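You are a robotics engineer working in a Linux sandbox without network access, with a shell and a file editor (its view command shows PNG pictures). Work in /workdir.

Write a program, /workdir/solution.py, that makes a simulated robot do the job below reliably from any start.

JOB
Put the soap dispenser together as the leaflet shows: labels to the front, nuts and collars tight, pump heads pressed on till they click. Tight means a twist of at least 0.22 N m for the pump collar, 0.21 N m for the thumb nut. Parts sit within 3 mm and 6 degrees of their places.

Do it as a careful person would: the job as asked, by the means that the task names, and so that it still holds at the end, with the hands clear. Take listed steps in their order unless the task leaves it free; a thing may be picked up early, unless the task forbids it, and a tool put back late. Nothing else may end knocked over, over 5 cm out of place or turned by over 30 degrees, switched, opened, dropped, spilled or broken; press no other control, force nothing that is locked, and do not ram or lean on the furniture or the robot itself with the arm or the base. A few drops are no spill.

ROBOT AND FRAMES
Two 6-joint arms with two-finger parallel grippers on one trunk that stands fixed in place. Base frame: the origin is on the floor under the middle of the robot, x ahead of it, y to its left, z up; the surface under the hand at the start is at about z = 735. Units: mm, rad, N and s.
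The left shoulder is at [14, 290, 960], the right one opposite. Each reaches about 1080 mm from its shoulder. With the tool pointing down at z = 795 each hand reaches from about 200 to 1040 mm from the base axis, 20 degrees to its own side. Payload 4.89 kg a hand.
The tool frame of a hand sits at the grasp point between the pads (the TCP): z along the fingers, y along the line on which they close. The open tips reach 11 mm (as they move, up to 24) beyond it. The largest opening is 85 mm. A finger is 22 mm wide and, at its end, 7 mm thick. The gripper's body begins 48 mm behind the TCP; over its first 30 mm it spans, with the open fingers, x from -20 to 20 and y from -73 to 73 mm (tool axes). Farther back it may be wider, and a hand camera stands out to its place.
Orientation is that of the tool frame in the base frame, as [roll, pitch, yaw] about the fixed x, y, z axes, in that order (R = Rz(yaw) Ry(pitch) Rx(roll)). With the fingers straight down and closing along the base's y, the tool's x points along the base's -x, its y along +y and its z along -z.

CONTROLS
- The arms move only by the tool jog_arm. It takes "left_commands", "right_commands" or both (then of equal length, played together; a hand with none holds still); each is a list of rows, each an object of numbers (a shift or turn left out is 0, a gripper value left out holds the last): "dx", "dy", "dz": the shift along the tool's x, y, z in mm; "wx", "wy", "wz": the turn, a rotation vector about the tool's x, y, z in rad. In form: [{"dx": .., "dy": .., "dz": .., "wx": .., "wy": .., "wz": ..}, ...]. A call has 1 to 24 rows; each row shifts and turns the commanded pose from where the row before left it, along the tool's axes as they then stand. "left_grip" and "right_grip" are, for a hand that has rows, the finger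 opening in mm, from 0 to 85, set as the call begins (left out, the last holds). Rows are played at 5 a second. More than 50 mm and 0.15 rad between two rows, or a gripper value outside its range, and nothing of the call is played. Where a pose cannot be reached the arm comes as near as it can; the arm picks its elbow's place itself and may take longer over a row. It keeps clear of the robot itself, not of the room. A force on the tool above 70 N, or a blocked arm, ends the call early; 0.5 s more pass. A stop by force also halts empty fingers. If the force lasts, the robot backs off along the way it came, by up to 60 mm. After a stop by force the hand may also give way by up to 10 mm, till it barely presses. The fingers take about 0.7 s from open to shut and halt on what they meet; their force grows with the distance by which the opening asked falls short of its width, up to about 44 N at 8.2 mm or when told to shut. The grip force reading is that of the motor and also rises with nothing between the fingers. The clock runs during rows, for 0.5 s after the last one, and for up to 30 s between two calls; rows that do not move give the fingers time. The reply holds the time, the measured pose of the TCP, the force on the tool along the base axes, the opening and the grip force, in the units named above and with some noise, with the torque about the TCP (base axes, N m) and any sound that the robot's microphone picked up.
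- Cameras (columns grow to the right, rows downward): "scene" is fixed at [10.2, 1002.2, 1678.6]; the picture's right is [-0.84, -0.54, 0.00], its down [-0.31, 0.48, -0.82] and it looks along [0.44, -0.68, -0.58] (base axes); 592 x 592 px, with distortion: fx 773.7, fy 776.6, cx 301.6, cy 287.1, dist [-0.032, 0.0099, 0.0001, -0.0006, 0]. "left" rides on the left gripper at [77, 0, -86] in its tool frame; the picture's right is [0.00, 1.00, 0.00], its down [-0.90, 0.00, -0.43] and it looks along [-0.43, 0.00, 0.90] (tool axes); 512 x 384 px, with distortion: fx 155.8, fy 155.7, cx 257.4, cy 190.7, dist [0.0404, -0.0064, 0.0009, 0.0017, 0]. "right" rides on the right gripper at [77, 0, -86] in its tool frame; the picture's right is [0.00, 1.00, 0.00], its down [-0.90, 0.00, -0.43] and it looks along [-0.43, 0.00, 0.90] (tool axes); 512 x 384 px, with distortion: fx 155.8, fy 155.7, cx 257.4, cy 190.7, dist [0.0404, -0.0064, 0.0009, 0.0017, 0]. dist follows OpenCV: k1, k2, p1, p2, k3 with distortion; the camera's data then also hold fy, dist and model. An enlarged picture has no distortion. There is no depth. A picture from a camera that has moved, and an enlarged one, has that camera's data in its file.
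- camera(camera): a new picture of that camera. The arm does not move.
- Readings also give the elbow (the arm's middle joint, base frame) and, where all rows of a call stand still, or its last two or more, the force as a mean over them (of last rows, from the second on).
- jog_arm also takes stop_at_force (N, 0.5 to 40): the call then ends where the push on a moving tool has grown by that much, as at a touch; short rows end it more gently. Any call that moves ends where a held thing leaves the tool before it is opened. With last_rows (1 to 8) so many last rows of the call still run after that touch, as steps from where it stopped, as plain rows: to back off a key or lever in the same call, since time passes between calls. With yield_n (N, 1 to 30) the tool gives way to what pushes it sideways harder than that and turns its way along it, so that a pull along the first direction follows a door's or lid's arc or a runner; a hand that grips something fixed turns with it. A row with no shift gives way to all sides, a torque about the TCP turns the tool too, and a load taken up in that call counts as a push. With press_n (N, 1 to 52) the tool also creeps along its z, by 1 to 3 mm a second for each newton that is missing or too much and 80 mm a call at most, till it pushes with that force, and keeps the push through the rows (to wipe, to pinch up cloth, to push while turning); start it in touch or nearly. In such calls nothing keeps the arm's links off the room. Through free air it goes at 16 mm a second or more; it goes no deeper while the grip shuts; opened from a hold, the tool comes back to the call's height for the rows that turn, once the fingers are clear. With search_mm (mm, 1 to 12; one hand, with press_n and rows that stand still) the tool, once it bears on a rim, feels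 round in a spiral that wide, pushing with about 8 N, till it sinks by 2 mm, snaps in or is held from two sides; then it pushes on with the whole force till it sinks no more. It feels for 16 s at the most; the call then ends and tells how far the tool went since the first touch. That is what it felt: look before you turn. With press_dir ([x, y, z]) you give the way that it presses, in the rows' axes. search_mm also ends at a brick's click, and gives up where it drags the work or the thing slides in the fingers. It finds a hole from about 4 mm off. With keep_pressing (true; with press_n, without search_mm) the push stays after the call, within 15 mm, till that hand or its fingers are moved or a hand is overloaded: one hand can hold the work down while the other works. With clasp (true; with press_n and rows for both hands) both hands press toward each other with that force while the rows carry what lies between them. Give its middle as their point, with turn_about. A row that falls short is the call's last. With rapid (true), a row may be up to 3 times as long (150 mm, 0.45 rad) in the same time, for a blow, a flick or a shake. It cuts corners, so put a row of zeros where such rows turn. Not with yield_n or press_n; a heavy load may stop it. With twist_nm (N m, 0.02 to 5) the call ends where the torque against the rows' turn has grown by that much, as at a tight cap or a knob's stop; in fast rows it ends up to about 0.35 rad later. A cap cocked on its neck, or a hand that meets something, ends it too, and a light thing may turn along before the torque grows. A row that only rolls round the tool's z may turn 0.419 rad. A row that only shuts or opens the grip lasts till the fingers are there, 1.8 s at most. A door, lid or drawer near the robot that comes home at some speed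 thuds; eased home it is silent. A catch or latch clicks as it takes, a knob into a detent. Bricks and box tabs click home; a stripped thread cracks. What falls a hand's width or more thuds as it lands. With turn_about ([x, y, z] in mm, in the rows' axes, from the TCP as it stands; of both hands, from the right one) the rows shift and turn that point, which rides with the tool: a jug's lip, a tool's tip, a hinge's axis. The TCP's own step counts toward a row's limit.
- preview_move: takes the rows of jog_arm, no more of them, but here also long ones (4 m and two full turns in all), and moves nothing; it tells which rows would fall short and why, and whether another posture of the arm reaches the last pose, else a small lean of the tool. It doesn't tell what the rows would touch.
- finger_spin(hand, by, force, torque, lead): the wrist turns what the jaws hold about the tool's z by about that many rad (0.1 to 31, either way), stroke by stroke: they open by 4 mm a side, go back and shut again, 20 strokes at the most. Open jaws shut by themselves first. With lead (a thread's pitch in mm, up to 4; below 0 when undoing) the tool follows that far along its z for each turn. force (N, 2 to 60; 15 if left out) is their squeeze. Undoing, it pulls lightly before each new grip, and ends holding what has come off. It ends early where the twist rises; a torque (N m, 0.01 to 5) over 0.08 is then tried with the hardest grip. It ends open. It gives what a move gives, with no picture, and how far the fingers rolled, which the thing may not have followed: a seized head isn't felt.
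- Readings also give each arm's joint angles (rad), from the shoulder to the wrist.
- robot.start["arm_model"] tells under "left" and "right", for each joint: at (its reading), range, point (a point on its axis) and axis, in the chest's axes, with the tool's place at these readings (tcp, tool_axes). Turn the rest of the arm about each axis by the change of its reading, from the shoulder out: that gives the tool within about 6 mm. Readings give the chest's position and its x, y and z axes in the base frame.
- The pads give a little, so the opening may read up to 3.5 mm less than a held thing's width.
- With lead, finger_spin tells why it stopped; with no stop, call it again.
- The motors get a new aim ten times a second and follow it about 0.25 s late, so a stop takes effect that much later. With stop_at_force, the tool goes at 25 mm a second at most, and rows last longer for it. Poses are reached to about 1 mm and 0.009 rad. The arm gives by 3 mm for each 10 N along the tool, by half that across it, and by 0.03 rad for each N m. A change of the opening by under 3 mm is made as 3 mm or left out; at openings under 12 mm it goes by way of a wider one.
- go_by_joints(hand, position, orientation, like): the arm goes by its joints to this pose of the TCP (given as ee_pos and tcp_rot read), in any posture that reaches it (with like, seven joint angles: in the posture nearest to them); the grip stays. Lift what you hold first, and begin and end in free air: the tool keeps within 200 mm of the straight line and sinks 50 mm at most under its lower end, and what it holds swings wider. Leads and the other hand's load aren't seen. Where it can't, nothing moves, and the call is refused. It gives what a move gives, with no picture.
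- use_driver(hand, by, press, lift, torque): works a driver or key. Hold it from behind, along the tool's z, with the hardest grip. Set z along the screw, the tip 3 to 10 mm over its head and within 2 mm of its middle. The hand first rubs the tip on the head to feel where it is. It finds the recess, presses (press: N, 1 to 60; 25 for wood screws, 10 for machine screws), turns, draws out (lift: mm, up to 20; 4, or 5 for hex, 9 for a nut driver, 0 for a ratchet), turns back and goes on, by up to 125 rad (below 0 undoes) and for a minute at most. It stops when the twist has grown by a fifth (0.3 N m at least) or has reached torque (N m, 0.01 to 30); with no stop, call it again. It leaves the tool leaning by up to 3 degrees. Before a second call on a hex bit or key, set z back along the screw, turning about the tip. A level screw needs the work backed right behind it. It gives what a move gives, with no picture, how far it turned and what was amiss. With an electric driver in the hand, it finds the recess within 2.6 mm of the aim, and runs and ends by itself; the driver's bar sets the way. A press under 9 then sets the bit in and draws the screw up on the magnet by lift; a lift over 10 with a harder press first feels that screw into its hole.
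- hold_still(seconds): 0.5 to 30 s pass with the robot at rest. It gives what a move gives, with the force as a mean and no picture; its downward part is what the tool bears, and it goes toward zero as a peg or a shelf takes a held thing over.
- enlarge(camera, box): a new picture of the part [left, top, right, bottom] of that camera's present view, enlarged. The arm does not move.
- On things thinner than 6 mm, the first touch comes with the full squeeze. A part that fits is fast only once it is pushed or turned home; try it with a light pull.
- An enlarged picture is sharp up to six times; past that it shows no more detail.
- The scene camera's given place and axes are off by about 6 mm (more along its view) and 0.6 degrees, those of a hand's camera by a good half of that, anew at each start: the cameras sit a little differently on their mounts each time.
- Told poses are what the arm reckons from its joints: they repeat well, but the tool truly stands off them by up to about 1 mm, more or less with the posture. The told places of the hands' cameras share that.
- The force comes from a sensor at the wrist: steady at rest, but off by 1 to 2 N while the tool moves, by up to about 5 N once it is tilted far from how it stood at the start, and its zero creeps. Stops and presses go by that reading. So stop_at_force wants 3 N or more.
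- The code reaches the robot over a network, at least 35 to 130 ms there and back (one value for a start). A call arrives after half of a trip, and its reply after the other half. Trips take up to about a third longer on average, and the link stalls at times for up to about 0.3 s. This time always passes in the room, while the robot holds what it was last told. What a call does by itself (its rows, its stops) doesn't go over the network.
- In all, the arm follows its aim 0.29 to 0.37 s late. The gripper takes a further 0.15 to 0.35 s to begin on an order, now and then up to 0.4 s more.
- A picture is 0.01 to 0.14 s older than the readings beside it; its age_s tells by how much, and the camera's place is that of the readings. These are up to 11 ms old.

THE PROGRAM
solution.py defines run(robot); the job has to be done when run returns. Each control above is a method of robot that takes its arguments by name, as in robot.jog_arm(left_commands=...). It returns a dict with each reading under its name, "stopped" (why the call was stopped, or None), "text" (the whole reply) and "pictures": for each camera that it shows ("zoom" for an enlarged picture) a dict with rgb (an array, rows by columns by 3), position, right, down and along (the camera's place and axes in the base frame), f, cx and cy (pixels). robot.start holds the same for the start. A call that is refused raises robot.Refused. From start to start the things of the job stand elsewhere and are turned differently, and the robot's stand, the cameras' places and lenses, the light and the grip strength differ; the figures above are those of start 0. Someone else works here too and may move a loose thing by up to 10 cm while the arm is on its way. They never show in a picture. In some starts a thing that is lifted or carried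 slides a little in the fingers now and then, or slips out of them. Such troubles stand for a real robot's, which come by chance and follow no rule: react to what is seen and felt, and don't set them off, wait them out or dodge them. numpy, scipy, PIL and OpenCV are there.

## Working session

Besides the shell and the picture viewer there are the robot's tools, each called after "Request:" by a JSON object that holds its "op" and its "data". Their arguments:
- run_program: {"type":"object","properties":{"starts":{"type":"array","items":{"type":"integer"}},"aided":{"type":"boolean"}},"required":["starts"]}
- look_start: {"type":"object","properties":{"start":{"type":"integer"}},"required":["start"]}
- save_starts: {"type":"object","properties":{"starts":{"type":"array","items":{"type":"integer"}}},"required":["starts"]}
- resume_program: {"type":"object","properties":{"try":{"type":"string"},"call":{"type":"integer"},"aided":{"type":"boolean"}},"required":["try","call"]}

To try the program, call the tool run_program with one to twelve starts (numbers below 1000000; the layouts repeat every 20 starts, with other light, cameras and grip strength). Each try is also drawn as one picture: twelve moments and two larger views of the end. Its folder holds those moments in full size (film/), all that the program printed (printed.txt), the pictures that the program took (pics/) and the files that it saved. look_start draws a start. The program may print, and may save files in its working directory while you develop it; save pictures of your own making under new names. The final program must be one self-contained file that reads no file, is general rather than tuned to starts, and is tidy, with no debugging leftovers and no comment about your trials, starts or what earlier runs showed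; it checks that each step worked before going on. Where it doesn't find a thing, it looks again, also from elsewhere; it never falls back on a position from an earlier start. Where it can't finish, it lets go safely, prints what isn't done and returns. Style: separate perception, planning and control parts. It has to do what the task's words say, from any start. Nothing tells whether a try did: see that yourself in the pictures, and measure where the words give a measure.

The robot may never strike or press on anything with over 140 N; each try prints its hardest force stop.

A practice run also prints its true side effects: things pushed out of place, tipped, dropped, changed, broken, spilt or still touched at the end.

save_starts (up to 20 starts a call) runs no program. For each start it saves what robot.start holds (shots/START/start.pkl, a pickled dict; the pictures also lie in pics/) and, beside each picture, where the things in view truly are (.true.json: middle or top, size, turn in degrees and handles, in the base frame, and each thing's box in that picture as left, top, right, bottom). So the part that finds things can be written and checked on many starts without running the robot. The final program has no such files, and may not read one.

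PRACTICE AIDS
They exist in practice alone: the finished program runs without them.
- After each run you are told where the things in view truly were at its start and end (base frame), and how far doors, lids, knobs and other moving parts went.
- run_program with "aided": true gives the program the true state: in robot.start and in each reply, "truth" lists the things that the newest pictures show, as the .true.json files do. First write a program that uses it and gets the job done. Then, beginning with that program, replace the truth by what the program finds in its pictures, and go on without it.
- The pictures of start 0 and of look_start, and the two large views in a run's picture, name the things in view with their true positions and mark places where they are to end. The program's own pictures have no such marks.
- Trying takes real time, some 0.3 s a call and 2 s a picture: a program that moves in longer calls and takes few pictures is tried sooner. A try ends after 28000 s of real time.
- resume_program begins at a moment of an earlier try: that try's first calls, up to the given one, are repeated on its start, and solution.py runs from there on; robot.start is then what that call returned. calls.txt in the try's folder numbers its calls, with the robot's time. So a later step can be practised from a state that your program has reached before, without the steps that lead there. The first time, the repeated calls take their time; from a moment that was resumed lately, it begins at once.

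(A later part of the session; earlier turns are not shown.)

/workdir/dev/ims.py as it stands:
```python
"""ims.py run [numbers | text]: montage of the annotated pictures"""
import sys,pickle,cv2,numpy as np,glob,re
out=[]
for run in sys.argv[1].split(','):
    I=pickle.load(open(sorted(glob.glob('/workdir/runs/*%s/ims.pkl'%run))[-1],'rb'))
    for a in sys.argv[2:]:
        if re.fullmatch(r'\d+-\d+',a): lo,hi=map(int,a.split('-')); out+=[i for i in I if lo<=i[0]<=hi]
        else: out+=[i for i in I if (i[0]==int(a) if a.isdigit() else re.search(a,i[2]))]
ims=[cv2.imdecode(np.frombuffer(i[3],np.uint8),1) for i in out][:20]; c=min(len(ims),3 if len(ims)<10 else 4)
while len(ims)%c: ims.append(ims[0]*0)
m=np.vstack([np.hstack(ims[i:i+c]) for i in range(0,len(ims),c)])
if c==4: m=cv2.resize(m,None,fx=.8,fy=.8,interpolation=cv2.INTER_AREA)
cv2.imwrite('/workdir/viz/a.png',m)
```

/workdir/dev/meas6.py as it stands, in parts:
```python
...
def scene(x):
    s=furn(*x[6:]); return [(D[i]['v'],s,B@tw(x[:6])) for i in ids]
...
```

```bash
cd /workdir && sed -n 57,266p runs/014_start100/printed.txt | cut -c1-170; echo; sed -n 172,190p runs/014_start5/printed.txt | cut -c1-170
```

```text
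PICK #32 green name tag w46 tilt 0 real 114
    #33 t91 r n7 {'grip': 58.0} p[513.9, -453.4, 834.3] F[-0.1, -0.1, 0.2] Mz0.01 w58.0 g0  
  near name tag [4] score 0.75 (520.1 -453.5 747.0 yaw -89.6 tilt 0.0) moved [ 0.71 -0.22 -0.  ] 0.3
    #35 t92 r n2  p[514.3, -454.2, 824.0] F[-0.3, 0.5, -0.4] Mz-0.01 w58.0 g0  
    #36 t94 r n1  p[515.0, -453.4, 825.3] F[-0.5, 0.1, -0.4] Mz0.01 w58.3 g0  
    #37 t96 r n8 {'force': 8} p[515.1, -453.0, 784.7] F[-0.2, 0.1, -0.3] Mz-0.01 w58.0 g0  
    #38 t97 r n1 {'grip': 36.0} p[515.1, -452.9, 784.8] F[-0.6, 0.3, 0.4] Mz0.00 w46.1 g39  
    #39 t99 r n2  p[515.1, -453.2, 811.3] F[0.0, -0.6, -0.9] Mz0.00 w46.1 g39  
MOUNT #39 ('name tag', (-78, -38.9, 12)) (623.1 -1.2 759.0 yaw -89.6 tilt 0.0) real 126
    #40 t103 r n20  p[617.5, -1.1, 858.1] F[-0.6, -0.1, -0.7] Mz0.01 w46.1 g39  
  inhand name tag 5 score 0.68 was 0.28 [-1.03 -0.52  0.09] [-0.08 -0.93  0.05]
  near stand [6, 7] score 0.55 (664.2 -78.1 747.0 yaw -89.5 tilt 0.0) moved [ 1.65  0.83 -0.  ] 0.1
    #44 t106 r n1  p[619.7, -0.6, 858.4] F[-0.3, 0.1, -0.8] Mz0.00 w46.1 g39  
    #45 t107 r n4  p[619.2, -0.5, 811.2] F[-0.3, 0.2, 0.1] Mz0.01 w46.1 g40  
    #46 t108 r n1  p[619.2, -0.5, 811.4] F[-0.2, 0.2, 0.0] Mz0.00 w46.1 g39  
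    #47 t110 r n6 {'force': 6} p[619.3, -0.5, 797.0] F[-0.5, 0.4, 2.6] Mz0.00 w46.1 g39  
    #48 t112 r n1 {'grip': 58.0} p[619.3, -0.5, 797.0] F[-0.2, 0.1, -0.6] Mz0.01 w57.6 g0  
    #49 t114 r n3  p[619.6, -0.6, 845.0] F[-0.3, 0.1, -0.5] Mz-0.01 w57.6 g0  
  near name tag [8] score 0.64 (624.6 -0.8 759.0 yaw -89.7 tilt 0.0) moved [-0.07 -0.39 -0.  ] 0.1
FASTEN #50 green name tag real 151
FIND_FRONT #50 orange name tag real 151
    #51 t117 r n11 {'grip': 85.0} p[436.9, -303.5, 937.7] F[-1.0, 0.4, -0.5] Mz-0.03 w85.3 g0  
  near name tag [9] score 0.93 (518.6 -303.4 747.0 yaw -89.3 tilt 0.0) moved [ 0.23  0.24 -0.  ] 1.1
PICK #52 orange name tag w46 tilt 0 real 154
    #53 t120 r n7 {'grip': 58.0} p[512.8, -303.6, 833.9] F[-0.9, 0.3, -0.7] Mz0.00 w58.3 g0  
  near name tag [10] score 0.82 (519.9 -303.6 747.0 yaw -89.6 tilt 0.0) moved [ 1.24 -0.23 -0.  ] 0.3
    #55 t121 r n2  p[514.4, -304.0, 823.8] F[-0.5, 0.2, -0.4] Mz0.00 w58.3 g0  
    #56 t122 r n1  p[514.4, -304.0, 823.9] F[-0.4, 0.0, -0.5] Mz0.01 w58.3 g0  
    #57 t125 r n9 {'force': 8} p[514.9, -304.0, 785.1] F[-0.1, 0.2, -0.1] Mz0.00 w58.3 g0  
    #58 t126 r n1 {'grip': 36.0} p[514.8, -304.0, 785.1] F[-0.2, 0.2, 0.0] Mz0.00 w46.1 g38  
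    #59 t128 r n2  p[514.6, -303.9, 811.6] F[0.0, 0.0, -0.8] Mz0.00 w46.1 g38  
MOUNT #59 ('name tag', (0, -38.9, 12)) (625.3 -78.4 759.0 yaw -89.5 tilt 0.0) real 165
    #60 t131 r n14  p[619.7, -78.9, 858.4] F[-0.4, -0.3, -0.3] Mz-0.01 w46.1 g39  
  inhand name tag 11 score 0.85 was 0.32 [-0.93 -0.63 -0.08] [-0.25 -0.76  0.11]
  near stand [12, 13] score 0.50 (664.4 -77.7 747.0 yaw -89.7 tilt 0.0) moved [ 0.2   0.38 -0.  ] 0.1
    #64 t134 r n1  p[620.0, -78.6, 858.5] F[-0.5, -0.2, -0.2] Mz0.01 w46.1 g38  
    #65 t135 r n4  p[620.1, -78.6, 811.4] F[0.0, 0.3, -0.2] Mz0.00 w46.1 g38  
    #66 t136 r n1  p[620.8, -78.0, 812.3] F[0.1, 0.1, -0.7] Mz-0.01 w46.1 g38  
    #67 t138 r n6 {'force': 6} p[620.5, -77.3, 797.1] F[-0.6, -0.2, 2.9] Mz-0.02 w46.1 g39  
    #68 t139 r n1 {'grip': 58.0} p[620.6, -77.3, 794.9] F[-0.1, -0.1, -0.3] Mz0.01 w57.6 g0  
    #69 t141 r n3  p[620.2, -77.5, 845.3] F[-0.9, 0.1, 0.1] Mz-0.02 w57.6 g0  
  near name tag [14] score 0.69 (625.5 -77.6 759.0 yaw -90.2 tilt 0.0) moved [ 0.01  0.34 -0.  ] 0.5
FASTEN #70 orange name tag real 187
FIND_FRONT #70 purple name tag real 187
    #71 t144 r n11 {'grip': 85.0} p[437.8, -378.0, 937.7] F[-1.5, 0.1, -0.5] Mz-0.01 w85.3 g0  
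  near name tag [15] score 0.89 (519.1 -378.4 747.0 yaw -89.7 tilt 0.0) moved [ 0.17 -0.49 -0.  ] 1.0
PICK #72 purple name tag w46 tilt 0 real 192
    #73 t147 r n7 {'grip': 58.0} p[513.2, -378.5, 833.9] F[0.1, 0.2, -0.7] Mz0.00 w58.3 g0  
  near name tag [16] score 0.74 (519.8 -378.5 747.0 yaw -89.6 tilt 0.0) moved [ 0.76 -0.18 -0.  ] 0.1
    #75 t148 r n2  p[513.4, -379.0, 823.6] F[-0.4, 0.3, -0.1] Mz0.00 w58.3 g0  
    #76 t149 r n1  p[515.7, -378.5, 824.5] F[-0.4, 0.5, -0.4] Mz0.01 w58.3 g0  
    #77 t152 r n9 {'force': 8} p[515.6, -378.2, 785.0] F[0.2, -0.4, 0.1] Mz0.02 w58.3 g0  
    #78 t153 r n1 {'grip': 36.0} p[515.6, -378.2, 785.1] F[0.0, -0.3, 0.2] Mz0.02 w46.1 g38  
    #79 t155 r n2  p[515.6, -378.3, 811.2] F[-0.1, -0.2, -0.2] Mz-0.03 w46.1 g38  
MOUNT #79 ('name tag', (78, -38.9, 12)) (626.0 -155.9 759.0 yaw -89.7 tilt 0.0) real 206
    #80 t158 r n14  p[620.9, -156.1, 858.5] F[-0.1, 0.2, -0.4] Mz0.00 w46.1 g39  
  inhand name tag 17 score 0.82 was 0.57 [-0.97 -0.92  0.64] [-0.16 -0.72 -0.  ]
  near stand [18, 19] score 0.59 (663.6 -77.8 747.0 yaw -89.5 tilt 0.0) moved [-0.84 -0.11 -0.  ] 0.2
    #84 t160 r n1  p[620.1, -155.7, 858.6] F[0.1, 0.3, -0.5] Mz0.00 w46.1 g39  
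    #85 t162 r n4  p[620.1, -156.2, 811.8] F[0.0, 0.2, -0.2] Mz0.00 w46.1 g39  
    #86 t163 r n1  p[620.0, -154.7, 813.0] F[-0.4, -0.2, -0.4] Mz-0.01 w46.1 g39  
    #87 t165 r n6 {'force': 6} p[620.6, -154.9, 797.5] F[1.5, -2.3, 0.8] Mz0.05 w46.1 g39  
    #88 t166 r n1 {'grip': 58.0} p[620.2, -154.2, 796.2] F[0.8, 0.0, -0.4] Mz0.01 w57.6 g0  
    #89 t168 r n3  p[620.2, -154.4, 847.1] F[-0.4, 0.4, -0.5] Mz0.00 w57.6 g0  
  near name tag [20] score 0.71 (625.0 -155.4 759.0 yaw -89.7 tilt 0.0) moved [-0.33  0.72 -0.  ] 0.2
FASTEN #90 purple name tag real 235
FIND_FRONT #90 green bottle real 235
PICK #90 green bottle w24 tilt 0 real 235
    #91 t172 r n14  p[398.9, -450.3, 1079.6] F[-0.1, -0.2, -0.6] Mz0.00 w57.6 g0  
    #92 t176 l n16 {'grip': 36.0} p[711.3, 219.3, 930.9] F[-0.4, 0.0, 0.0] Mz0.02 w36.4 g0  
  near bottle [21] score 0.56 (713.1 219.2 747.0 yaw -91.7 tilt 0.0) moved [ 2.12 -0.44  0.  ] 2.2
    #94 t178 l n2  p[714.1, 218.7, 920.8] F[0.2, -0.6, 0.0] Mz0.03 w36.4 g0  
    #95 t179 l n1  p[712.6, 218.9, 921.1] F[0.4, 0.0, 0.1] Mz0.01 w36.4 g0  
    #96 t181 l n8 {'force': 8} p[712.6, 218.8, 881.0] F[-0.2, -0.1, 0.0] Mz0.01 w36.4 g0  
    #97 t182 l n1 {'grip': 14.0} p[712.5, 218.8, 881.0] F[0.0, -0.3, 0.4] Mz0.01 w24.1 g38  
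    #98 t184 l n3  p[712.5, 218.9, 926.0] F[0.1, -0.4, -0.8] Mz0.02 w24.1 g39  
MOUNT #98 ('bottle', (-78, 0, 12)) (662.9 0.2 759.0 yaw -89.5 tilt 0.0) real 253
    #99 t188 l n14  p[663.8, -0.6, 973.3] F[0.3, -0.2, -0.3] Mz0.02 w24.1 g39  
  inhand bottle 22 score 0.41 was 0.30 [ 2.42 -0.55 -2.61] [-0.05  0.43  0.14]
  near stand [23, 24] score 0.57 (662.9 -77.8 747.0 yaw -89.7 tilt 0.0) moved [-0.61 -0.03  0.  ] 0.2
    #103 t190 l n1  p[663.6, -0.4, 973.2] F[0.0, -0.2, -0.2] Mz0.02 w24.1 g38  
    #104 t192 l n4  p[663.5, -0.6, 925.9] F[0.2, -0.6, -0.7] Mz0.01 w24.1 g39  
    #105 t192 l n1  p[662.6, 0.3, 926.1] F[0.3, -0.2, -0.5] Mz0.02 w24.1 g39  
    #106 t196 l n12 {'force': 6} p[662.8, 0.1, 894.0] F[0.9, -0.6, 4.4] Mz0.11 w24.1 g39  
    #107 t198 l n1 {'grip': 36.0} p[662.8, 0.1, 894.0] F[0.3, -0.3, 0.2] Mz0.02 w35.6 g0  
    #108 t199 l n3  p[662.5, 0.6, 941.5] F[0.4, -0.4, -0.4] Mz0.00 w36.0 g0  
  near bottle [25] score 0.57 (664.3 -1.6 759.0 yaw -88.9 tilt 0.0) moved [ 1.72 -1.76  0.  ] 0.9
FASTEN #109 green bottle real 287
PICK #109 orange bottle w24 tilt 45 real 288
    #110 t206 l n23 {'grip': 36.0} p[583.8, 532.8, 803.7] F[-0.8, 1.4, 1.9] Mz0.14 w35.6 g0  
  near bottle [26] score 0.74 (551.9 367.4 762.0 yaw 160.3 tilt 90.0) moved [1.18 2.24 0.  ] 0.3
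    #112 t207 l n2  p[586.8, 527.1, 797.4] F[-1.0, 1.0, 1.8] Mz0.15 w35.6 g0  
    #113 t208 l n1  p[587.5, 527.6, 798.4] F[-0.9, 1.0, 1.5] Mz0.15 w35.6 g0  
    #114 t211 l n9 {'force': 8} p[591.2, 496.7, 774.8] F[-1.2, 1.7, 1.5] Mz0.16 w35.6 g0  
    #115 t212 l n1 {'grip': 14.0} p[591.1, 496.7, 774.7] F[-1.2, 1.6, 1.5] Mz0.17 w24.1 g42  
    #116 t214 l n3  p[590.9, 496.5, 819.5] F[-0.7, 0.9, 0.8] Mz0.12 w24.1 g41  
SET_DOWN #116 (502.2 400.5 735.0 yaw 180.0 tilt 0.0) real 303
    #117 t218 l n17  p[495.4, 387.6, 924.6] F[0.8, 0.5, -2.4] Mz0.01 w24.1 g41  
  inhand bottle 27 score 0.88 was 0.72 [-0.1   0.17 -1.45] [ 0.08  1.03 -0.12]
    #119 t219 l n1  p[495.3, 387.6, 923.3] F[1.0, 0.2, -2.2] Mz0.05 w24.1 g41  
    #120 t220 l n3  p[495.0, 386.9, 901.5] F[0.9, -0.6, -1.7] Mz0.07 w24.1 g42  
    #121 t221 l n1  p[494.9, 388.4, 901.3] F[0.7, -0.3, -1.6] Mz0.03 w24.1 g41  
    #122 t224 l n13 {'force': 4} p[495.5, 389.0, 872.1] F[0.8, 0.0, -1.1] Mz0.04 w24.1 g41 STOP stopped in row 13 (left hand): the force on the tool changed 
    #123 t226 l n1 {'grip': 36.0} p[495.4, 389.0, 872.0] F[0.4, -0.2, -1.3] Mz0.03 w35.6 g0  
    #124 t227 l n3  p[477.2, 357.4, 906.8] F[0.8, 0.3, -1.9] Mz0.01 w35.6 g0  
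  near bottle [28] score 0.65 (502.6 401.6 735.0 yaw -176.3 tilt 0.0) moved [0.39 1.08 0.  ] 3.7
FIND_FRONT #125 orange bottle real 321
    #126 t233 l n24 {'grip': 85.0} p[516.5, 426.5, 941.6] F[0.1, -0.3, 0.5] Mz0.00 w85.3 g0  
    #127 t234 l n3 {'grip': 85.0} p[520.1, 432.0, 941.4] F[-0.2, -0.3, 0.3] Mz0.03 w85.3 g0  
  near bottle [29] score 0.61 (502.6 402.8 735.0 yaw -175.1 tilt 0.0) moved [0.01 1.17 0.  ] 1.2
PICK #128 orange bottle w24 tilt 0 real 328
    #129 t240 l n18 {'grip': 36.0} p[502.9, 402.6, 919.3] F[0.4, 0.1, 0.0] Mz0.01 w36.4 g0  
  near bottle [30] score 0.73 (502.9 402.2 735.0 yaw -176.7 tilt 0.0) moved [ 0.34 -0.55  0.  ] 1.7
    #131 t241 l n2  p[503.2, 401.8, 909.7] F[-0.1, -0.2, 0.5] Mz0.02 w36.4 g0  
    #132 t242 l n1  p[502.7, 402.5, 908.5] F[-0.3, -0.5, -0.1] Mz0.03 w36.4 g0  
    #133 t245 l n9 {'force': 8} p[503.1, 402.6, 869.2] F[0.1, -0.4, 0.0] Mz0.00 w36.4 g0  
    #134 t246 l n1 {'grip': 14.0} p[503.0, 402.5, 869.2] F[0.3, -0.1, -0.2] Mz0.00 w24.1 g39  
    #135 t248 l n3  p[502.9, 402.2, 913.9] F[-0.1, -0.2, -0.9] Mz-0.01 w24.1 g39  
MOUNT #135 ('bottle', (0, 0, 12)) (662.9 -77.8 759.0 yaw -89.7 tilt 0.0) real 341
    #136 t253 l n22  p[664.6, -77.5, 973.9] F[0.0, -0.2, -0.7] Mz0.02 w24.1 g39  
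  inhand bottle 31 score 0.68 was 0.62 [-0.27 -0.08 -2.13] [0.34 0.74 0.05]
  near stand [32, 33] score 0.63 (663.7 -77.8 747.0 yaw -89.7 tilt 0.0) moved [0.72 0.01 0.  ] 0.0
    #140 t255 l n1  p[665.3, -78.3, 972.3] F[0.0, -0.3, -0.5] Mz0.02 w24.1 g40  
    #141 t257 l n4  p[665.3, -78.3, 924.9] F[0.1, -0.5, -0.2] Mz0.02 w24.1 g39  
    #142 t258 l n1  p[664.4, -79.0, 924.1] F[0.4, -0.1, -0.4] Mz0.01 w24.1 g39  
    #143 t261 l n12 {'force': 6} p[663.7, -78.5, 893.5] F[0.1, -0.1, 0.7] Mz0.02 w24.1 g40 STOP stopped in row 12 (left hand): the force on the tool changed 
    #144 t262 l n1 {'grip': 36.0} p[663.7, -78.5, 893.4] F[0.0, -0.2, 0.1] Mz0.02 w36.0 g0  
    #145 t264 l n3  p[664.2, -78.8, 943.3] F[-0.2, -0.1, -0.2] Mz-0.01 w36.0 g0  
  near bottle [34] score 0.62 (663.8 -76.0 759.0 yaw -87.7 tilt 0.0) moved [0.15 1.82 0.  ] 2.0
FASTEN #146 orange bottle real 369
PICK #146 purple bottle w54 tilt 35 real 371
    #147 t270 l n17 {'grip': 66.0} p[659.5, 483.8, 792.4] F[-1.2, 1.1, 2.3] Mz0.19 w65.9 g0  
  near bottle [35] score 0.71 (663.5 359.5 762.0 yaw 2.1 tilt 90.0) moved [0.96 2.29 0.  ] 0.6
    #149 t272 l n2  p[659.2, 477.8, 786.1] F[-1.7, 1.2, 2.3] Mz0.24 w65.9 g0  
    #150 t273 l n1  p[660.0, 477.0, 786.2] F[-1.7, 1.4, 2.3] Mz0.23 w65.9 g0  
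    #151 t275 l n8 {'force': 8} p[661.0, 444.2, 763.7] F[-1.1, 1.2, 2.1] Mz0.17 w65.9 g0  
    #152 t277 l n1 {'grip': 44.0} p[660.9, 444.2, 763.8] F[-1.1, 1.5, 2.2] Mz0.18 w55.4 g45  
    #153 t278 l n3  p[660.9, 444.1, 808.3] F[-1.4, 1.0, 1.3] Mz0.18 w55.4 g45  
SET_DOWN #153 (682.2 415.5 735.0 yaw -60.0 tilt 0.0) real 385
    #154 t283 l n20  p[680.6, 415.3, 875.1] F[-0.1, 0.9, -1.0] Mz-0.08 w55.4 g45  
  inhand bottle 36 score 0.88 was 0.71 [0.44 0.48 1.  ] [-0.19  0.51  0.12]
    #156 t284 l n1  p[680.7, 415.4, 875.1] F[-0.5, 0.8, -1.2] Mz-0.08 w55.4 g45  
    #157 t285 l n3  p[680.8, 415.5, 853.0] F[-0.3, 0.9, -0.5] Mz-0.09 w55.4 g45  
    #158 t286 l n1  p[680.7, 413.9, 852.5] F[-0.3, 0.6, -0.3] Mz-0.08 w55.4 g45  
    #159 t290 l n13 {'force': 4} p[681.3, 414.6, 822.3] F[0.0, 0.5, 0.0] Mz-0.03 w55.4 g45 STOP stopped in row 13 (left hand): the force on the tool changed 
    #160 t291 l n1 {'grip': 66.0} p[681.3, 414.6, 822.3] F[0.0, 0.3, -0.3] Mz-0.02 w65.5 g0  
    #161 t292 l n3  p[655.7, 400.5, 863.3] F[0.3, 1.0, -1.0] Mz-0.08 w65.9 g0  
  near bottle [37] score 0.54 (682.9 416.4 735.0 yaw -59.2 tilt 0.0) moved [0.72 0.9  0.  ] 0.8
FIND_FRONT #162 purple bottle real 407
PICK #162 purple bottle w24 tilt 0 real 407
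    #163 t296 l n12 {'grip': 36.0} p[683.3, 416.9, 919.1] F[-0.5, -0.2, 0.1] Mz0.01 w36.0 g0  
  near bottle [38] score 0.57 (684.5 415.5 735.0 yaw -57.2 tilt 0.0) moved [ 1.57 -0.96  0.  ] 2.0
    #165 t297 l n2  p[684.4, 415.6, 908.9] F[-0.2, -0.7, 0.2] Mz0.00 w36.0 g0  
    #166 t298 l n1  p[684.4, 415.6, 908.9] F[-0.1, -0.3, 0.1] Mz0.00 w36.0 g0  
    #167 t300 l n9 {'force': 8} p[685.1, 415.8, 869.3] F[-0.2, 0.0, 0.3] Mz0.01 w36.0 g0  
    #168 t302 l n1 {'grip': 14.0} p[685.1, 415.8, 869.3] F[0.1, 0.0, 0.5] Mz0.01 w24.1 g41  
    #169 t304 l n3  p[685.2, 415.8, 914.2] F[0.0, 0.0, -1.0] Mz0.00 w24.1 g41  
MOUNT #169 ('bottle', (78, 0, 12)) (664.1 -155.8 759.0 yaw -89.7 tilt 0.0) real 418
    #170 t309 l n24  p[665.3, -155.8, 974.3] F[-0.1, 0.3, -0.3] Mz0.01 w24.1 g41  
  inhand bottle 39 score 0.46 was 0.36 [-10.33   0.12 -15.26] [ -0.02 -21.47   0.07]
  near stand [40, 41] score 0.55 (662.7 -77.7 747.0 yaw -89.6 tilt 0.0) moved [-1.02  0.09  0.  ] 0.1
    #174 t312 l n1  p[664.6, -155.0, 973.7] F[0.2, -0.2, -0.7] Mz0.01 w24.1 g41  
    #175 t313 l n4  p[664.8, -155.1, 927.3] F[0.2, -0.1, 0.4] Mz0.02 w24.1 g41  
    #176 t314 l n1  p[663.0, -156.5, 926.1] F[0.4, 0.3, 0.3] Mz0.02 w24.1 g41  
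    #177 t316 l n12 {'force': 6} p[663.6, -156.5, 919.1] F[0.2, -0.1, 0.9] Mz0.08 w24.1 g41 STOP stopped in row 5 (left hand): the force on the tool changed  
    #178 t317 l n2  p[663.3, -156.4, 920.7] F[0.3, -0.2, -0.3] Mz0.01 w24.1 g41  
    #179 t318 l n10 {'force': 9} p[663.9, -156.5, 918.9] F[0.3, 0.1, 0.8] Mz0.12 w24.1 g41 STOP stopped in row 4 (left hand): the force on the tool changed  
    #180 t320 l n2  p[663.3, -156.6, 920.1] F[1.8, 0.2, 0.6] Mz0.01 w24.1 g41  
    #181 t322 l n10 {'force': 9} p[663.3, -157.1, 893.8] F[1.5, 0.4, 4.0] Mz0.15 w24.1 g42  
    #182 t324 l n1 {'grip': 36.0} p[663.2, -157.2, 893.7] F[-0.2, 0.0, 0.6] Mz0.01 w35.6 g0  
    #183 t326 l n3  p[662.4, -156.6, 941.3] F[0.2, 0.0, -0.5] Mz0.00 w35.6 g0  
  near bottle [42] score 0.41 (665.1 -157.3 759.0 yaw -90.5 tilt 0.0) moved [ 1.9 -1.6  0. ] 0.9
Trying again: the purple bottle isn't where it was put.
FREE_HAND #184 real 477
SEARCH #184 purple bottle real 477
    #185 t330 l n17 {'grip': 85.0} p[654.2, -172.7, 986.5] F[0.0, 0.3, -0.4] Mz0.01 w85.0 g0  
    #187 t334 l n17 {'grip': 85.0} p[653.2, -136.9, 987.1] F[0.2, -0.5, 0.4] Mz0.01 w85.0 g0  
  adopt purple bottle False [0.15, 0.12, 0.04, -0.0] (778.2 -206.5 774.0 yaw -88.1 tilt 90.0) [43, 44]
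    #189 t340 l n17 {'grip': 85.0} p[684.7, -155.1, 986.6] F[-0.1, 0.3, 0.1] Mz0.02 w85.0 g0  
  adopt purple bottle False [0.12, 0.09, 0.09, 0.09] (777.9 -210.7 774.0 yaw -91.8 tilt 90.0) [45, 46, 47]
    #191 t348 l n24 {'grip': 85.0} p[408.4, 360.2, 1072.3] F[0.4, -0.2, 0.2] Mz0.00 w85.0 g0  
    #192 t351 l n11 {'grip': 85.0} p[287.3, 590.1, 1072.8] F[0.0, 0.0, 0.1] Mz0.03 w85.0 g0  
    #194 t353 l n5 {'grip': 85.0} p[288.0, 450.3, 1073.0] F[-0.2, 0.2, 0.0] Mz0.02 w85.0 g0  
    #196 t356 l n10 {'grip': 85.0} p[637.6, 592.1, 1072.4] F[-0.7, -0.4, -0.4] Mz-0.01 w85.0 g0  
    #198 t357 l n5 {'grip': 85.0} p[637.9, 452.4, 1072.8] F[0.4, 0.1, 0.2] Mz0.01 w85.0 g0  
    #200 t361 l n11 {'grip': 85.0} p[288.7, 290.3, 1072.8] F[0.3, 0.0, -0.1] Mz0.02 w85.3 g0  
    #202 t362 l n5 {'grip': 85.0} p[289.5, 149.6, 1072.8] F[0.1, 0.2, 0.3] Mz0.00 w85.0 g0  
    #204 t366 l n10 {'grip': 85.0} p[639.1, 292.8, 1072.8] F[-0.3, -0.3, 0.1] Mz0.01 w85.0 g0  
    #206 t368 l n5 {'grip': 85.0} p[640.2, 151.8, 1073.2] F[-0.3, 0.1, 0.3] Mz0.00 w85.0 g0  
    #208 t371 l n11 {'grip': 85.0} p[290.7, -10.1, 1072.9] F[-0.2, -0.3, 0.5] Mz0.02 w85.0 g0  
    #210 t373 l n5 {'grip': 85.0} p[291.2, -149.9, 1072.5] F[-0.2, 0.6, -0.2] Mz0.03 w85.3 g0  
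  adopt purple bottle False [0.08, 0.07, 0.06, 0.04] (579.1 -77.2 774.0 yaw 9.9 tilt 90.0) [48, 49]
    #212 t376 l n10 {'grip': 85.0} p[641.0, -7.5, 1073.1] F[-0.1, 0.2, 0.3] Mz0.03 w85.0 g0  
    #214 t378 l n5 {'grip': 85.0} p[641.3, -148.6, 1073.3] F[-0.5, 0.2, 0.1] Mz0.01 w85.3 g0  
  adopt purple bottle False [0.26, 0.05, 0.05, 0.03] (691.2 -149.5 774.0 yaw 0.1 tilt 90.0) [50, 51]
    #216 t384 l n16  p[400.3, 450.2, 1079.4] F[-0.1, -0.9, -0.4] Mz-0.01 w85.0 g0  
    #217 t386 r n6 {'grip': 85.0} p[290.6, -310.6, 1073.0] F[0.2, 0.5, -0.1] Mz0.00 w85.3 g0  
    #219 t388 r n5 {'grip': 85.0} p[291.4, -451.1, 1072.5] F[-0.1, 0.4, -0.1] Mz-0.01 w85.3 g0  
    #221 t391 r n10 {'grip': 85.0} p[640.9, -308.4, 1072.7] F[-0.4, 0.1, 0.0] Mz-0.01 w85.3 g0  
    #223 t393 r n5 {'grip': 85.0} p[641.8, -448.7, 1072.6] F[0.1, 0.8, -0.2] Mz0.00 w85.3 g0  
  adopt purple bottle False [0.05, 0.05, 0.04, 0.02] (686.0 -203.5 747.0 yaw 0.6 tilt 0.0) [52, 53]
    #225 t397 r n11 {'grip': 85.0} p[293.5, -610.9, 1071.9] F[0.3, 0.8, 0.2] Mz0.00 w85.3 g0  
    #227 t398 r n5 {'grip': 85.0} p[293.5, -691.3, 1073.9] F[0.3, 2.5, 0.7] Mz0.00 w75.6 g1 STOP stopped in row 5 (right hand): the force on the tool passed  
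Trying again: the right arm was stopped: stopped in row 5 (right hand): the force on the tool passed its limit at 101 N (the readings are from after the stop); the comman
FREE_HAND #227 real 555
SEARCH #227 purple bottle real 555
    #228 t404 r n17 {'grip': 85.0} p[655.0, -174.8, 1000.8] F[-0.2, 0.3, 0.1] Mz0.00 w85.3 g0  
Trying again: the right arm fell short of its goal.
FREE_HAND #228 real 560
SEARCH #228 purple bottle real 560

PICK #132 purple bottle w24 tilt 0 real 337
    #133 t236 l n7 {'grip': 36.0} p[724.2, 198.8, 931.1] F[-0.5, 0.2, -0.2] Mz-0.01 w35.9 g0  
  near bottle [33] score 0.63 (725.3 198.5 747.0 yaw -86.7 tilt 0.0) moved [ 0.98 -0.2   0.  ] 2.6
    #135 t238 l n2  p[725.9, 199.2, 920.4] F[0.1, -0.5, -0.7] Mz-0.01 w35.9 g0  
    #136 t238 l n1  p[725.5, 197.5, 921.5] F[0.0, -0.3, -0.6] Mz0.01 w35.9 g0  
    #137 t241 l n9 {'force': 8} p[725.4, 197.8, 882.4] F[0.2, -0.7, 0.7] Mz0.01 w35.9 g0  
    #138 t242 l n1 {'grip': 14.0} p[725.4, 197.9, 882.5] F[0.3, -0.8, 0.7] Mz0.00 w23.9 g33  
    #139 t244 l n3  p[725.1, 198.1, 927.1] F[0.1, -0.1, -1.1] Mz-0.01 w23.9 g33  
MOUNT #139 ('bottle', (78, 0, 12)) (696.1 -92.0 759.0 yaw -89.7 tilt 0.0) real 350
    #140 t248 l n16  p[696.3, -92.4, 975.6] F[0.1, -0.4, 0.0] Mz-0.01 w23.9 g33  
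  inhand bottle 34 score 0.54 was 0.42 [-10.39   0.39 -13.28] [ -0.05 -20.03   0.6 ]
  near stand [35, 36] score 0.51 (695.9 -13.8 747.0 yaw -89.6 tilt 0.0) moved [0.29 0.22 0.  ] 0.0
    #144 t251 l n8  p[671.9, -76.2, 1001.6] F[0.0, 0.9, -1.3] Mz0.00 w23.9 g33  
Trying again: the left arm fell short of its goal.
FREE_HAND #144 real 364
Giving up: holding.
    #145 t256 l n20  p[401.8, 450.6, 1078.2] F[0.1, -0.1, -0.2] Mz-0.02 w23.7 g33  
    #146 t257 l n1  p[400.4, 450.7, 1080.3] F[0.2, -0.3, -0.6] Mz-0.02 w23.7 g33  
    #147 t258 r n1  p[400.0, -450.1, 1079.8] F[0.2, 0.2, -0.3] Mz0.00 w58.0 g0  
```

```bash
cd /workdir && python3 dev/ims.py 014_start100 21 22 25 30 31 34 38 39 42 && cp viz/a.png viz/b.png && ls runs/014_start100 runs/014_start100/film; cat shots/0/pics/*scene.true.json | head -c 3000
```

```text
runs/014_start100:
calls.txt
film
film.png
ims.pkl
pics
printed.txt
solution.py
states.pkl

runs/014_start100/film:
00_0s.png
01_31s.png
02_93s.png
03_117s.png
04_163s.png
05_206s.png
06_290s.png
07_368s.png
08_518s.png
09_652s.png
10_855s.png
11_939s.png
{"time_s": 0.0, "things": [{"name": "dispenser stand", "centre": [658.0, -78.0, 816.0], "size": [304.0, 94.0, 138.0], "yaw": -90.0, "tilt": 0, "foot_top_z": [747.0, 885.0], "box": [266, 216, 383, 351]}, {"name": "green dispenser bottle", "centre": [712.0, 221.0, 813.0], "size": [54.0, 54.0, 133.0], "yaw": -94.0, "tilt": 0, "foot_top_z": [747.0, 880.0], "box": [189, 314, 235, 390]}, {"name": "dip pump", "centre": [699.0, -302.0, 828.0], "size": [24.0, 23.0, 154.0], "yaw": -90.0, "tilt": 0, "foot_top_z": [751.0, 905.0], "box": [361, 185, 369, 216]}, {"name": "green name tag", "centre": [520.0, -453.0, 764.0], "size": [46.0, 5.0, 34.0], "yaw": -90.0, "tilt": 0, "foot_top_z": [747.0, 781.0], "box": [460, 224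, 471, 244]}, {"name": "orange dispenser bottle", "centre": [574.0, 428.0, 762.0], "size": [54.0, 54.0, 133.0], "yaw": 161.0, "tilt": 90, "foot_top_z": [735.0, 789.0], "box": [158, 439, 246, 513]}, {"name": "dip pump", "centre": [700.0, -377.0, 828.0], "size": [24.0, 23.0, 154.0], "yaw": -90.0, "tilt": 0, "foot_top_z": [751.0, 905.0], "box": [378, 187, 385, 232]}, {"name": "orange name tag", "centre": [519.0, -303.0, 764.0], "size": [46.0, 5.0, 34.0], "yaw": -90.0, "tilt": 0, "foot_top_z": [747.0, 781.0], "box": [431, 254, 444, 275]}, {"name": "purple dispenser bottle", "centre": [661.0, 424.0, 762.0], "size": [54.0, 54.0, 133.0], "yaw": 2.0, "tilt": 90, "foot_top_z": [735.0, 789.0], "box": [125, 411, 199, 488]}, {"name": "dip pump", "centre": [700.0, -452.0, 828.0], "size": [24.0, 23.0, 154.0], "yaw": -90.0, "tilt": 0, "foot_top_z": [751.0, 905.0], "box": [394, 190, 398, 219]}, {"name": "purple name tag", "centre": [520.0, -378.0, 764.0], "size": [46.0, 5.0, 34.0], "yaw": -90.0, "tilt": 0, "foot_top_z": [747.0, 781.0], "box": [446, 239, 458, 259]}, {"name": "lock bar", "centre": [518.0, -78.0, 759.0], "size": [300.0, 40.0, 5.0], "yaw": -90.0, "tilt": 0, "foot_top_z": [757.0, 762.0], "box": [340, 281, 431, 370]}, {"name": "pump collar", "centre": [602.0, 220.0, 757.0], "size": [34.0, 34.0, 20.0], "yaw": -90.0, "tilt": 0, "foot_top_z": [747.0, 767.0], "box": [255, 385, 274, 406]}, {"name": "pump head", "centre": [599.0, -303.0, 758.0], "size": [26.0, 56.0, 23.0], "yaw": -90.0, "tilt": 0, "foot_top_z": [747.0, 770.0], "box": [392, 248, 415, 262]}, {"name": "pump collar", "centre": [602.0, 305.0, 757.0], "size": [34.0, 34.0, 20.0], "yaw": -90.0, "tilt": 0, "foot_top_z": [747.0, 767.0], "box": [225, 414, 245, 438]}, {"name": "pump head", "centre": [599.0, -378.0, 758.0], "size":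 [26.0, 56.0, 23.0], "yaw": -90.0, "tilt": 0, "foot_top_z": [747.0, 770.0], "box": [407, 233, 431, 247]}, {"name": "pump collar", "centre": [602.0, 135.0, 757.0], "size": [34.0, 34.0, 20.0], "yaw": -90.0, "tilt": 0, "foot_top_z": [747.0, 767.0], "box": [282, 359, 301, 379]}]}
```

View /workdir/viz/b.png

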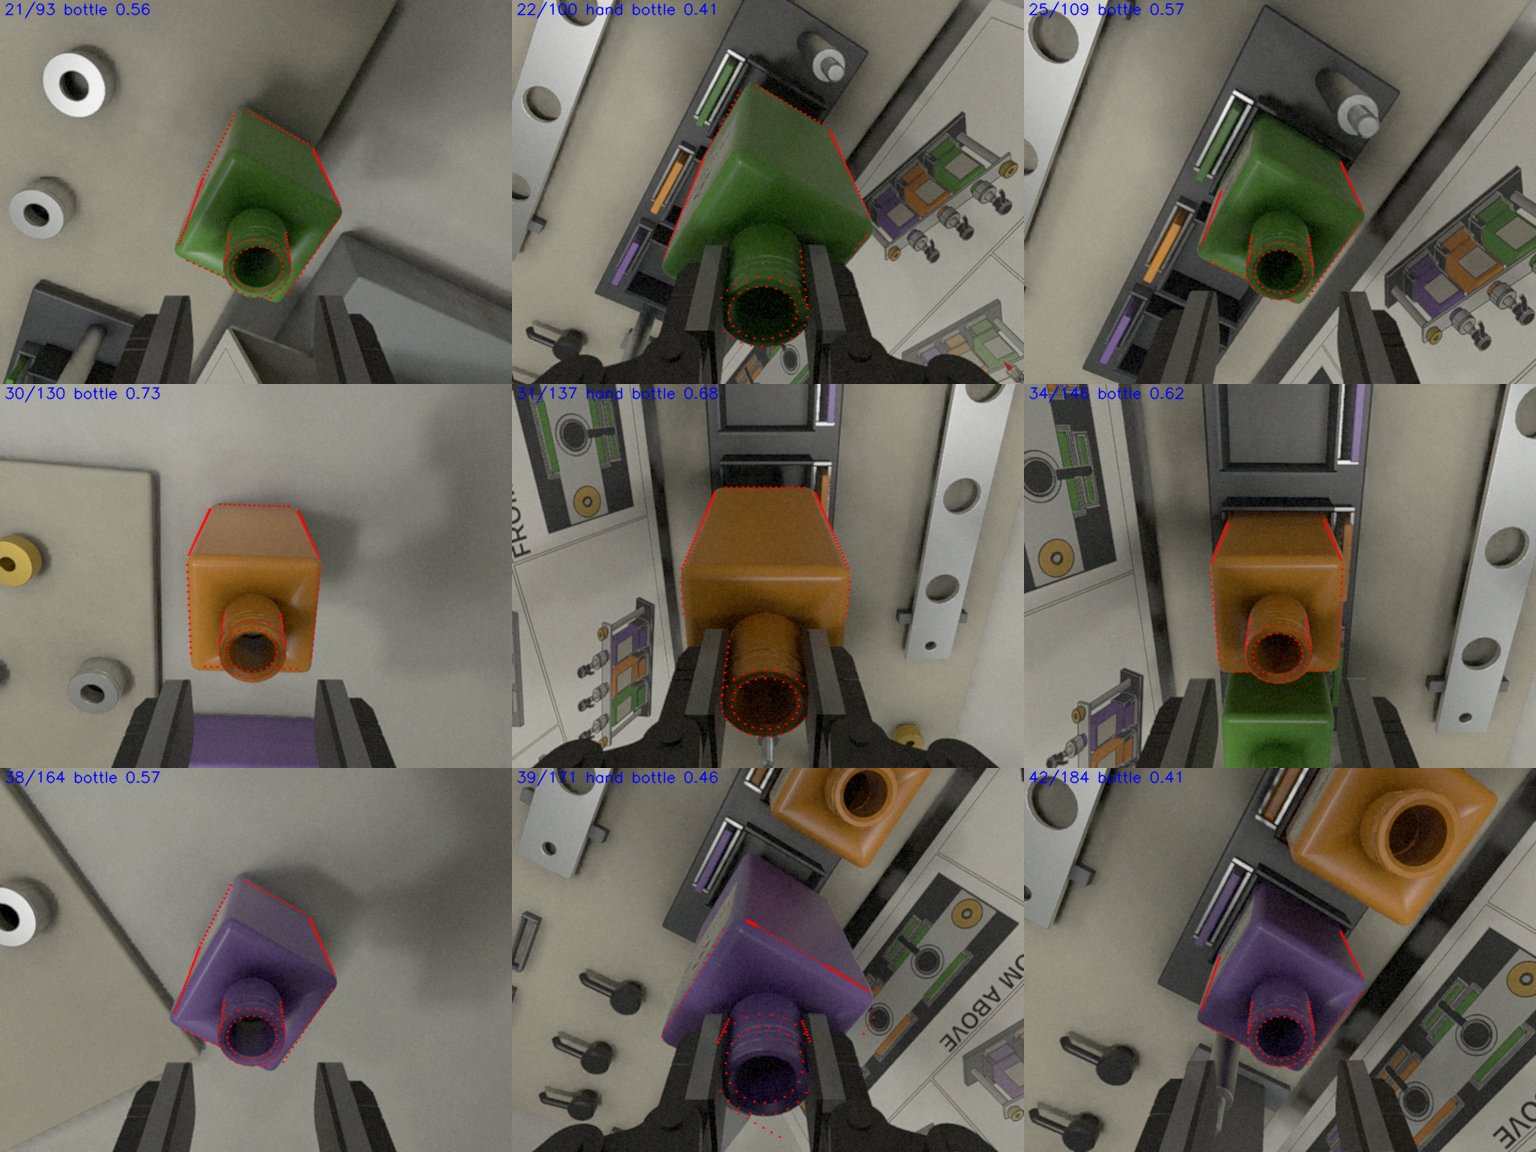

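View /workdir/start0/pics/000_scene.png

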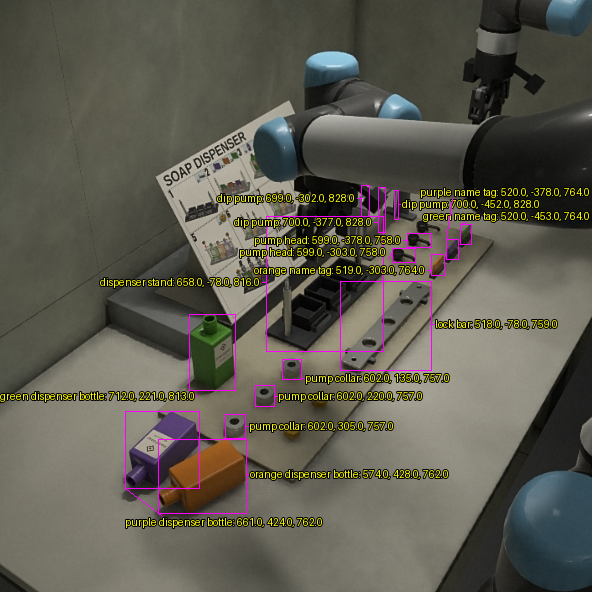

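```bash
cd /workdir && ls runs/014_start100/pics | head -100 | tr '\n' ' '; sed -n 220,230p runs/014_start100/calls.txt | cut -c1-250; python3 - <<'E'
import cv2,numpy as np,glob
ims=[cv2.resize(cv2.imread(glob.glob('shots/%d/pics/*scene.png'%i)[0]),(380,380),interpolation=cv2.INTER_AREA) for i in range(20)]
ims=[(255*(i/255.)**.7).astype(np.uint8) for i in ims]
for k,i in enumerate(ims): cv2.putText(i,str(k),(5,20),0,.7,(0,0,255),2)
cv2.imwrite('viz/a.png',np.vstack([np.hstack(ims[i:i+5]) for i in range(0,20,5)]))
E
```

```text
000_left.json 000_left.png 000_right.json 000_right.png 000_scene.json 000_scene.png 003_zoom.json 003_zoom.png 006_zoom.json 006_zoom.png 008_zoom.json 008_zoom.png 011_zoom.json 011_zoom.png 013_zoom.json 013_zoom.png 016_zoom.json 016_zoom.png 018_zoom.json 018_zoom.png 021_zoom.json 021_zoom.png 025_zoom.json 025_zoom.png 028_zoom.json 028_zoom.png 030_zoom.json 030_zoom.png 033_zoom.json 033_zoom.png 035_zoom.json 035_zoom.png 038_zoom.json 038_zoom.png 041_zoom.json 041_zoom.png 043_zoom.json 043_zoom.png 052_zoom.json 052_zoom.png 053_zoom.json 053_zoom.png 054_zoom.json 054_zoom.png 063_zoom.json 063_zoom.png 066_zoom.json 066_zoom.png 068_zoom.json 068_zoom.png 076_zoom.json 076_zoom.png 077_zoom.json 077_zoom.png 079_zoom.json 079_zoom.png 087_zoom.json 087_zoom.png 089_zoom.json 089_zoom.png 092_zoom.json 092_zoom.png 100_zoom.json 100_zoom.png 101_zoom.json 101_zoom.png 102_zoom.json 102_zoom.png 110_zoom.json 110_zoom.png 114_zoom.json 114_zoom.png 122_zoom.json 122_zoom.png 123_zoom.json 123_zoom.png 124_zoom.json 124_zoom.png 132_zoom.json 132_zoom.png 135_zoom.json 135_zoom.png 143_zoom.json 143_zoom.png 150_zoom.json 150_zoom.png 154_zoom.json 154_zoom.png 156_zoom.json 156_zoom.png 164_zoom.json 164_zoom.png 165_zoom.json 165_zoom.png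 166_zoom.json 166_zoom.png 174_zoom.json 174_zoom.png 176_zoom.json 176_zoom.png 220 388.1 s enlarge
221 390.9 s jog_arm
222 391.1 s enlarge
223 392.9 s jog_arm
224 393.0 s enlarge
225 396.7 s jog_arm
226 396.8 s enlarge
227 398.4 s jog_arm
228 403.9 s jog_arm
229 404.9 s jog_arm
230 405.0 s enlarge
```

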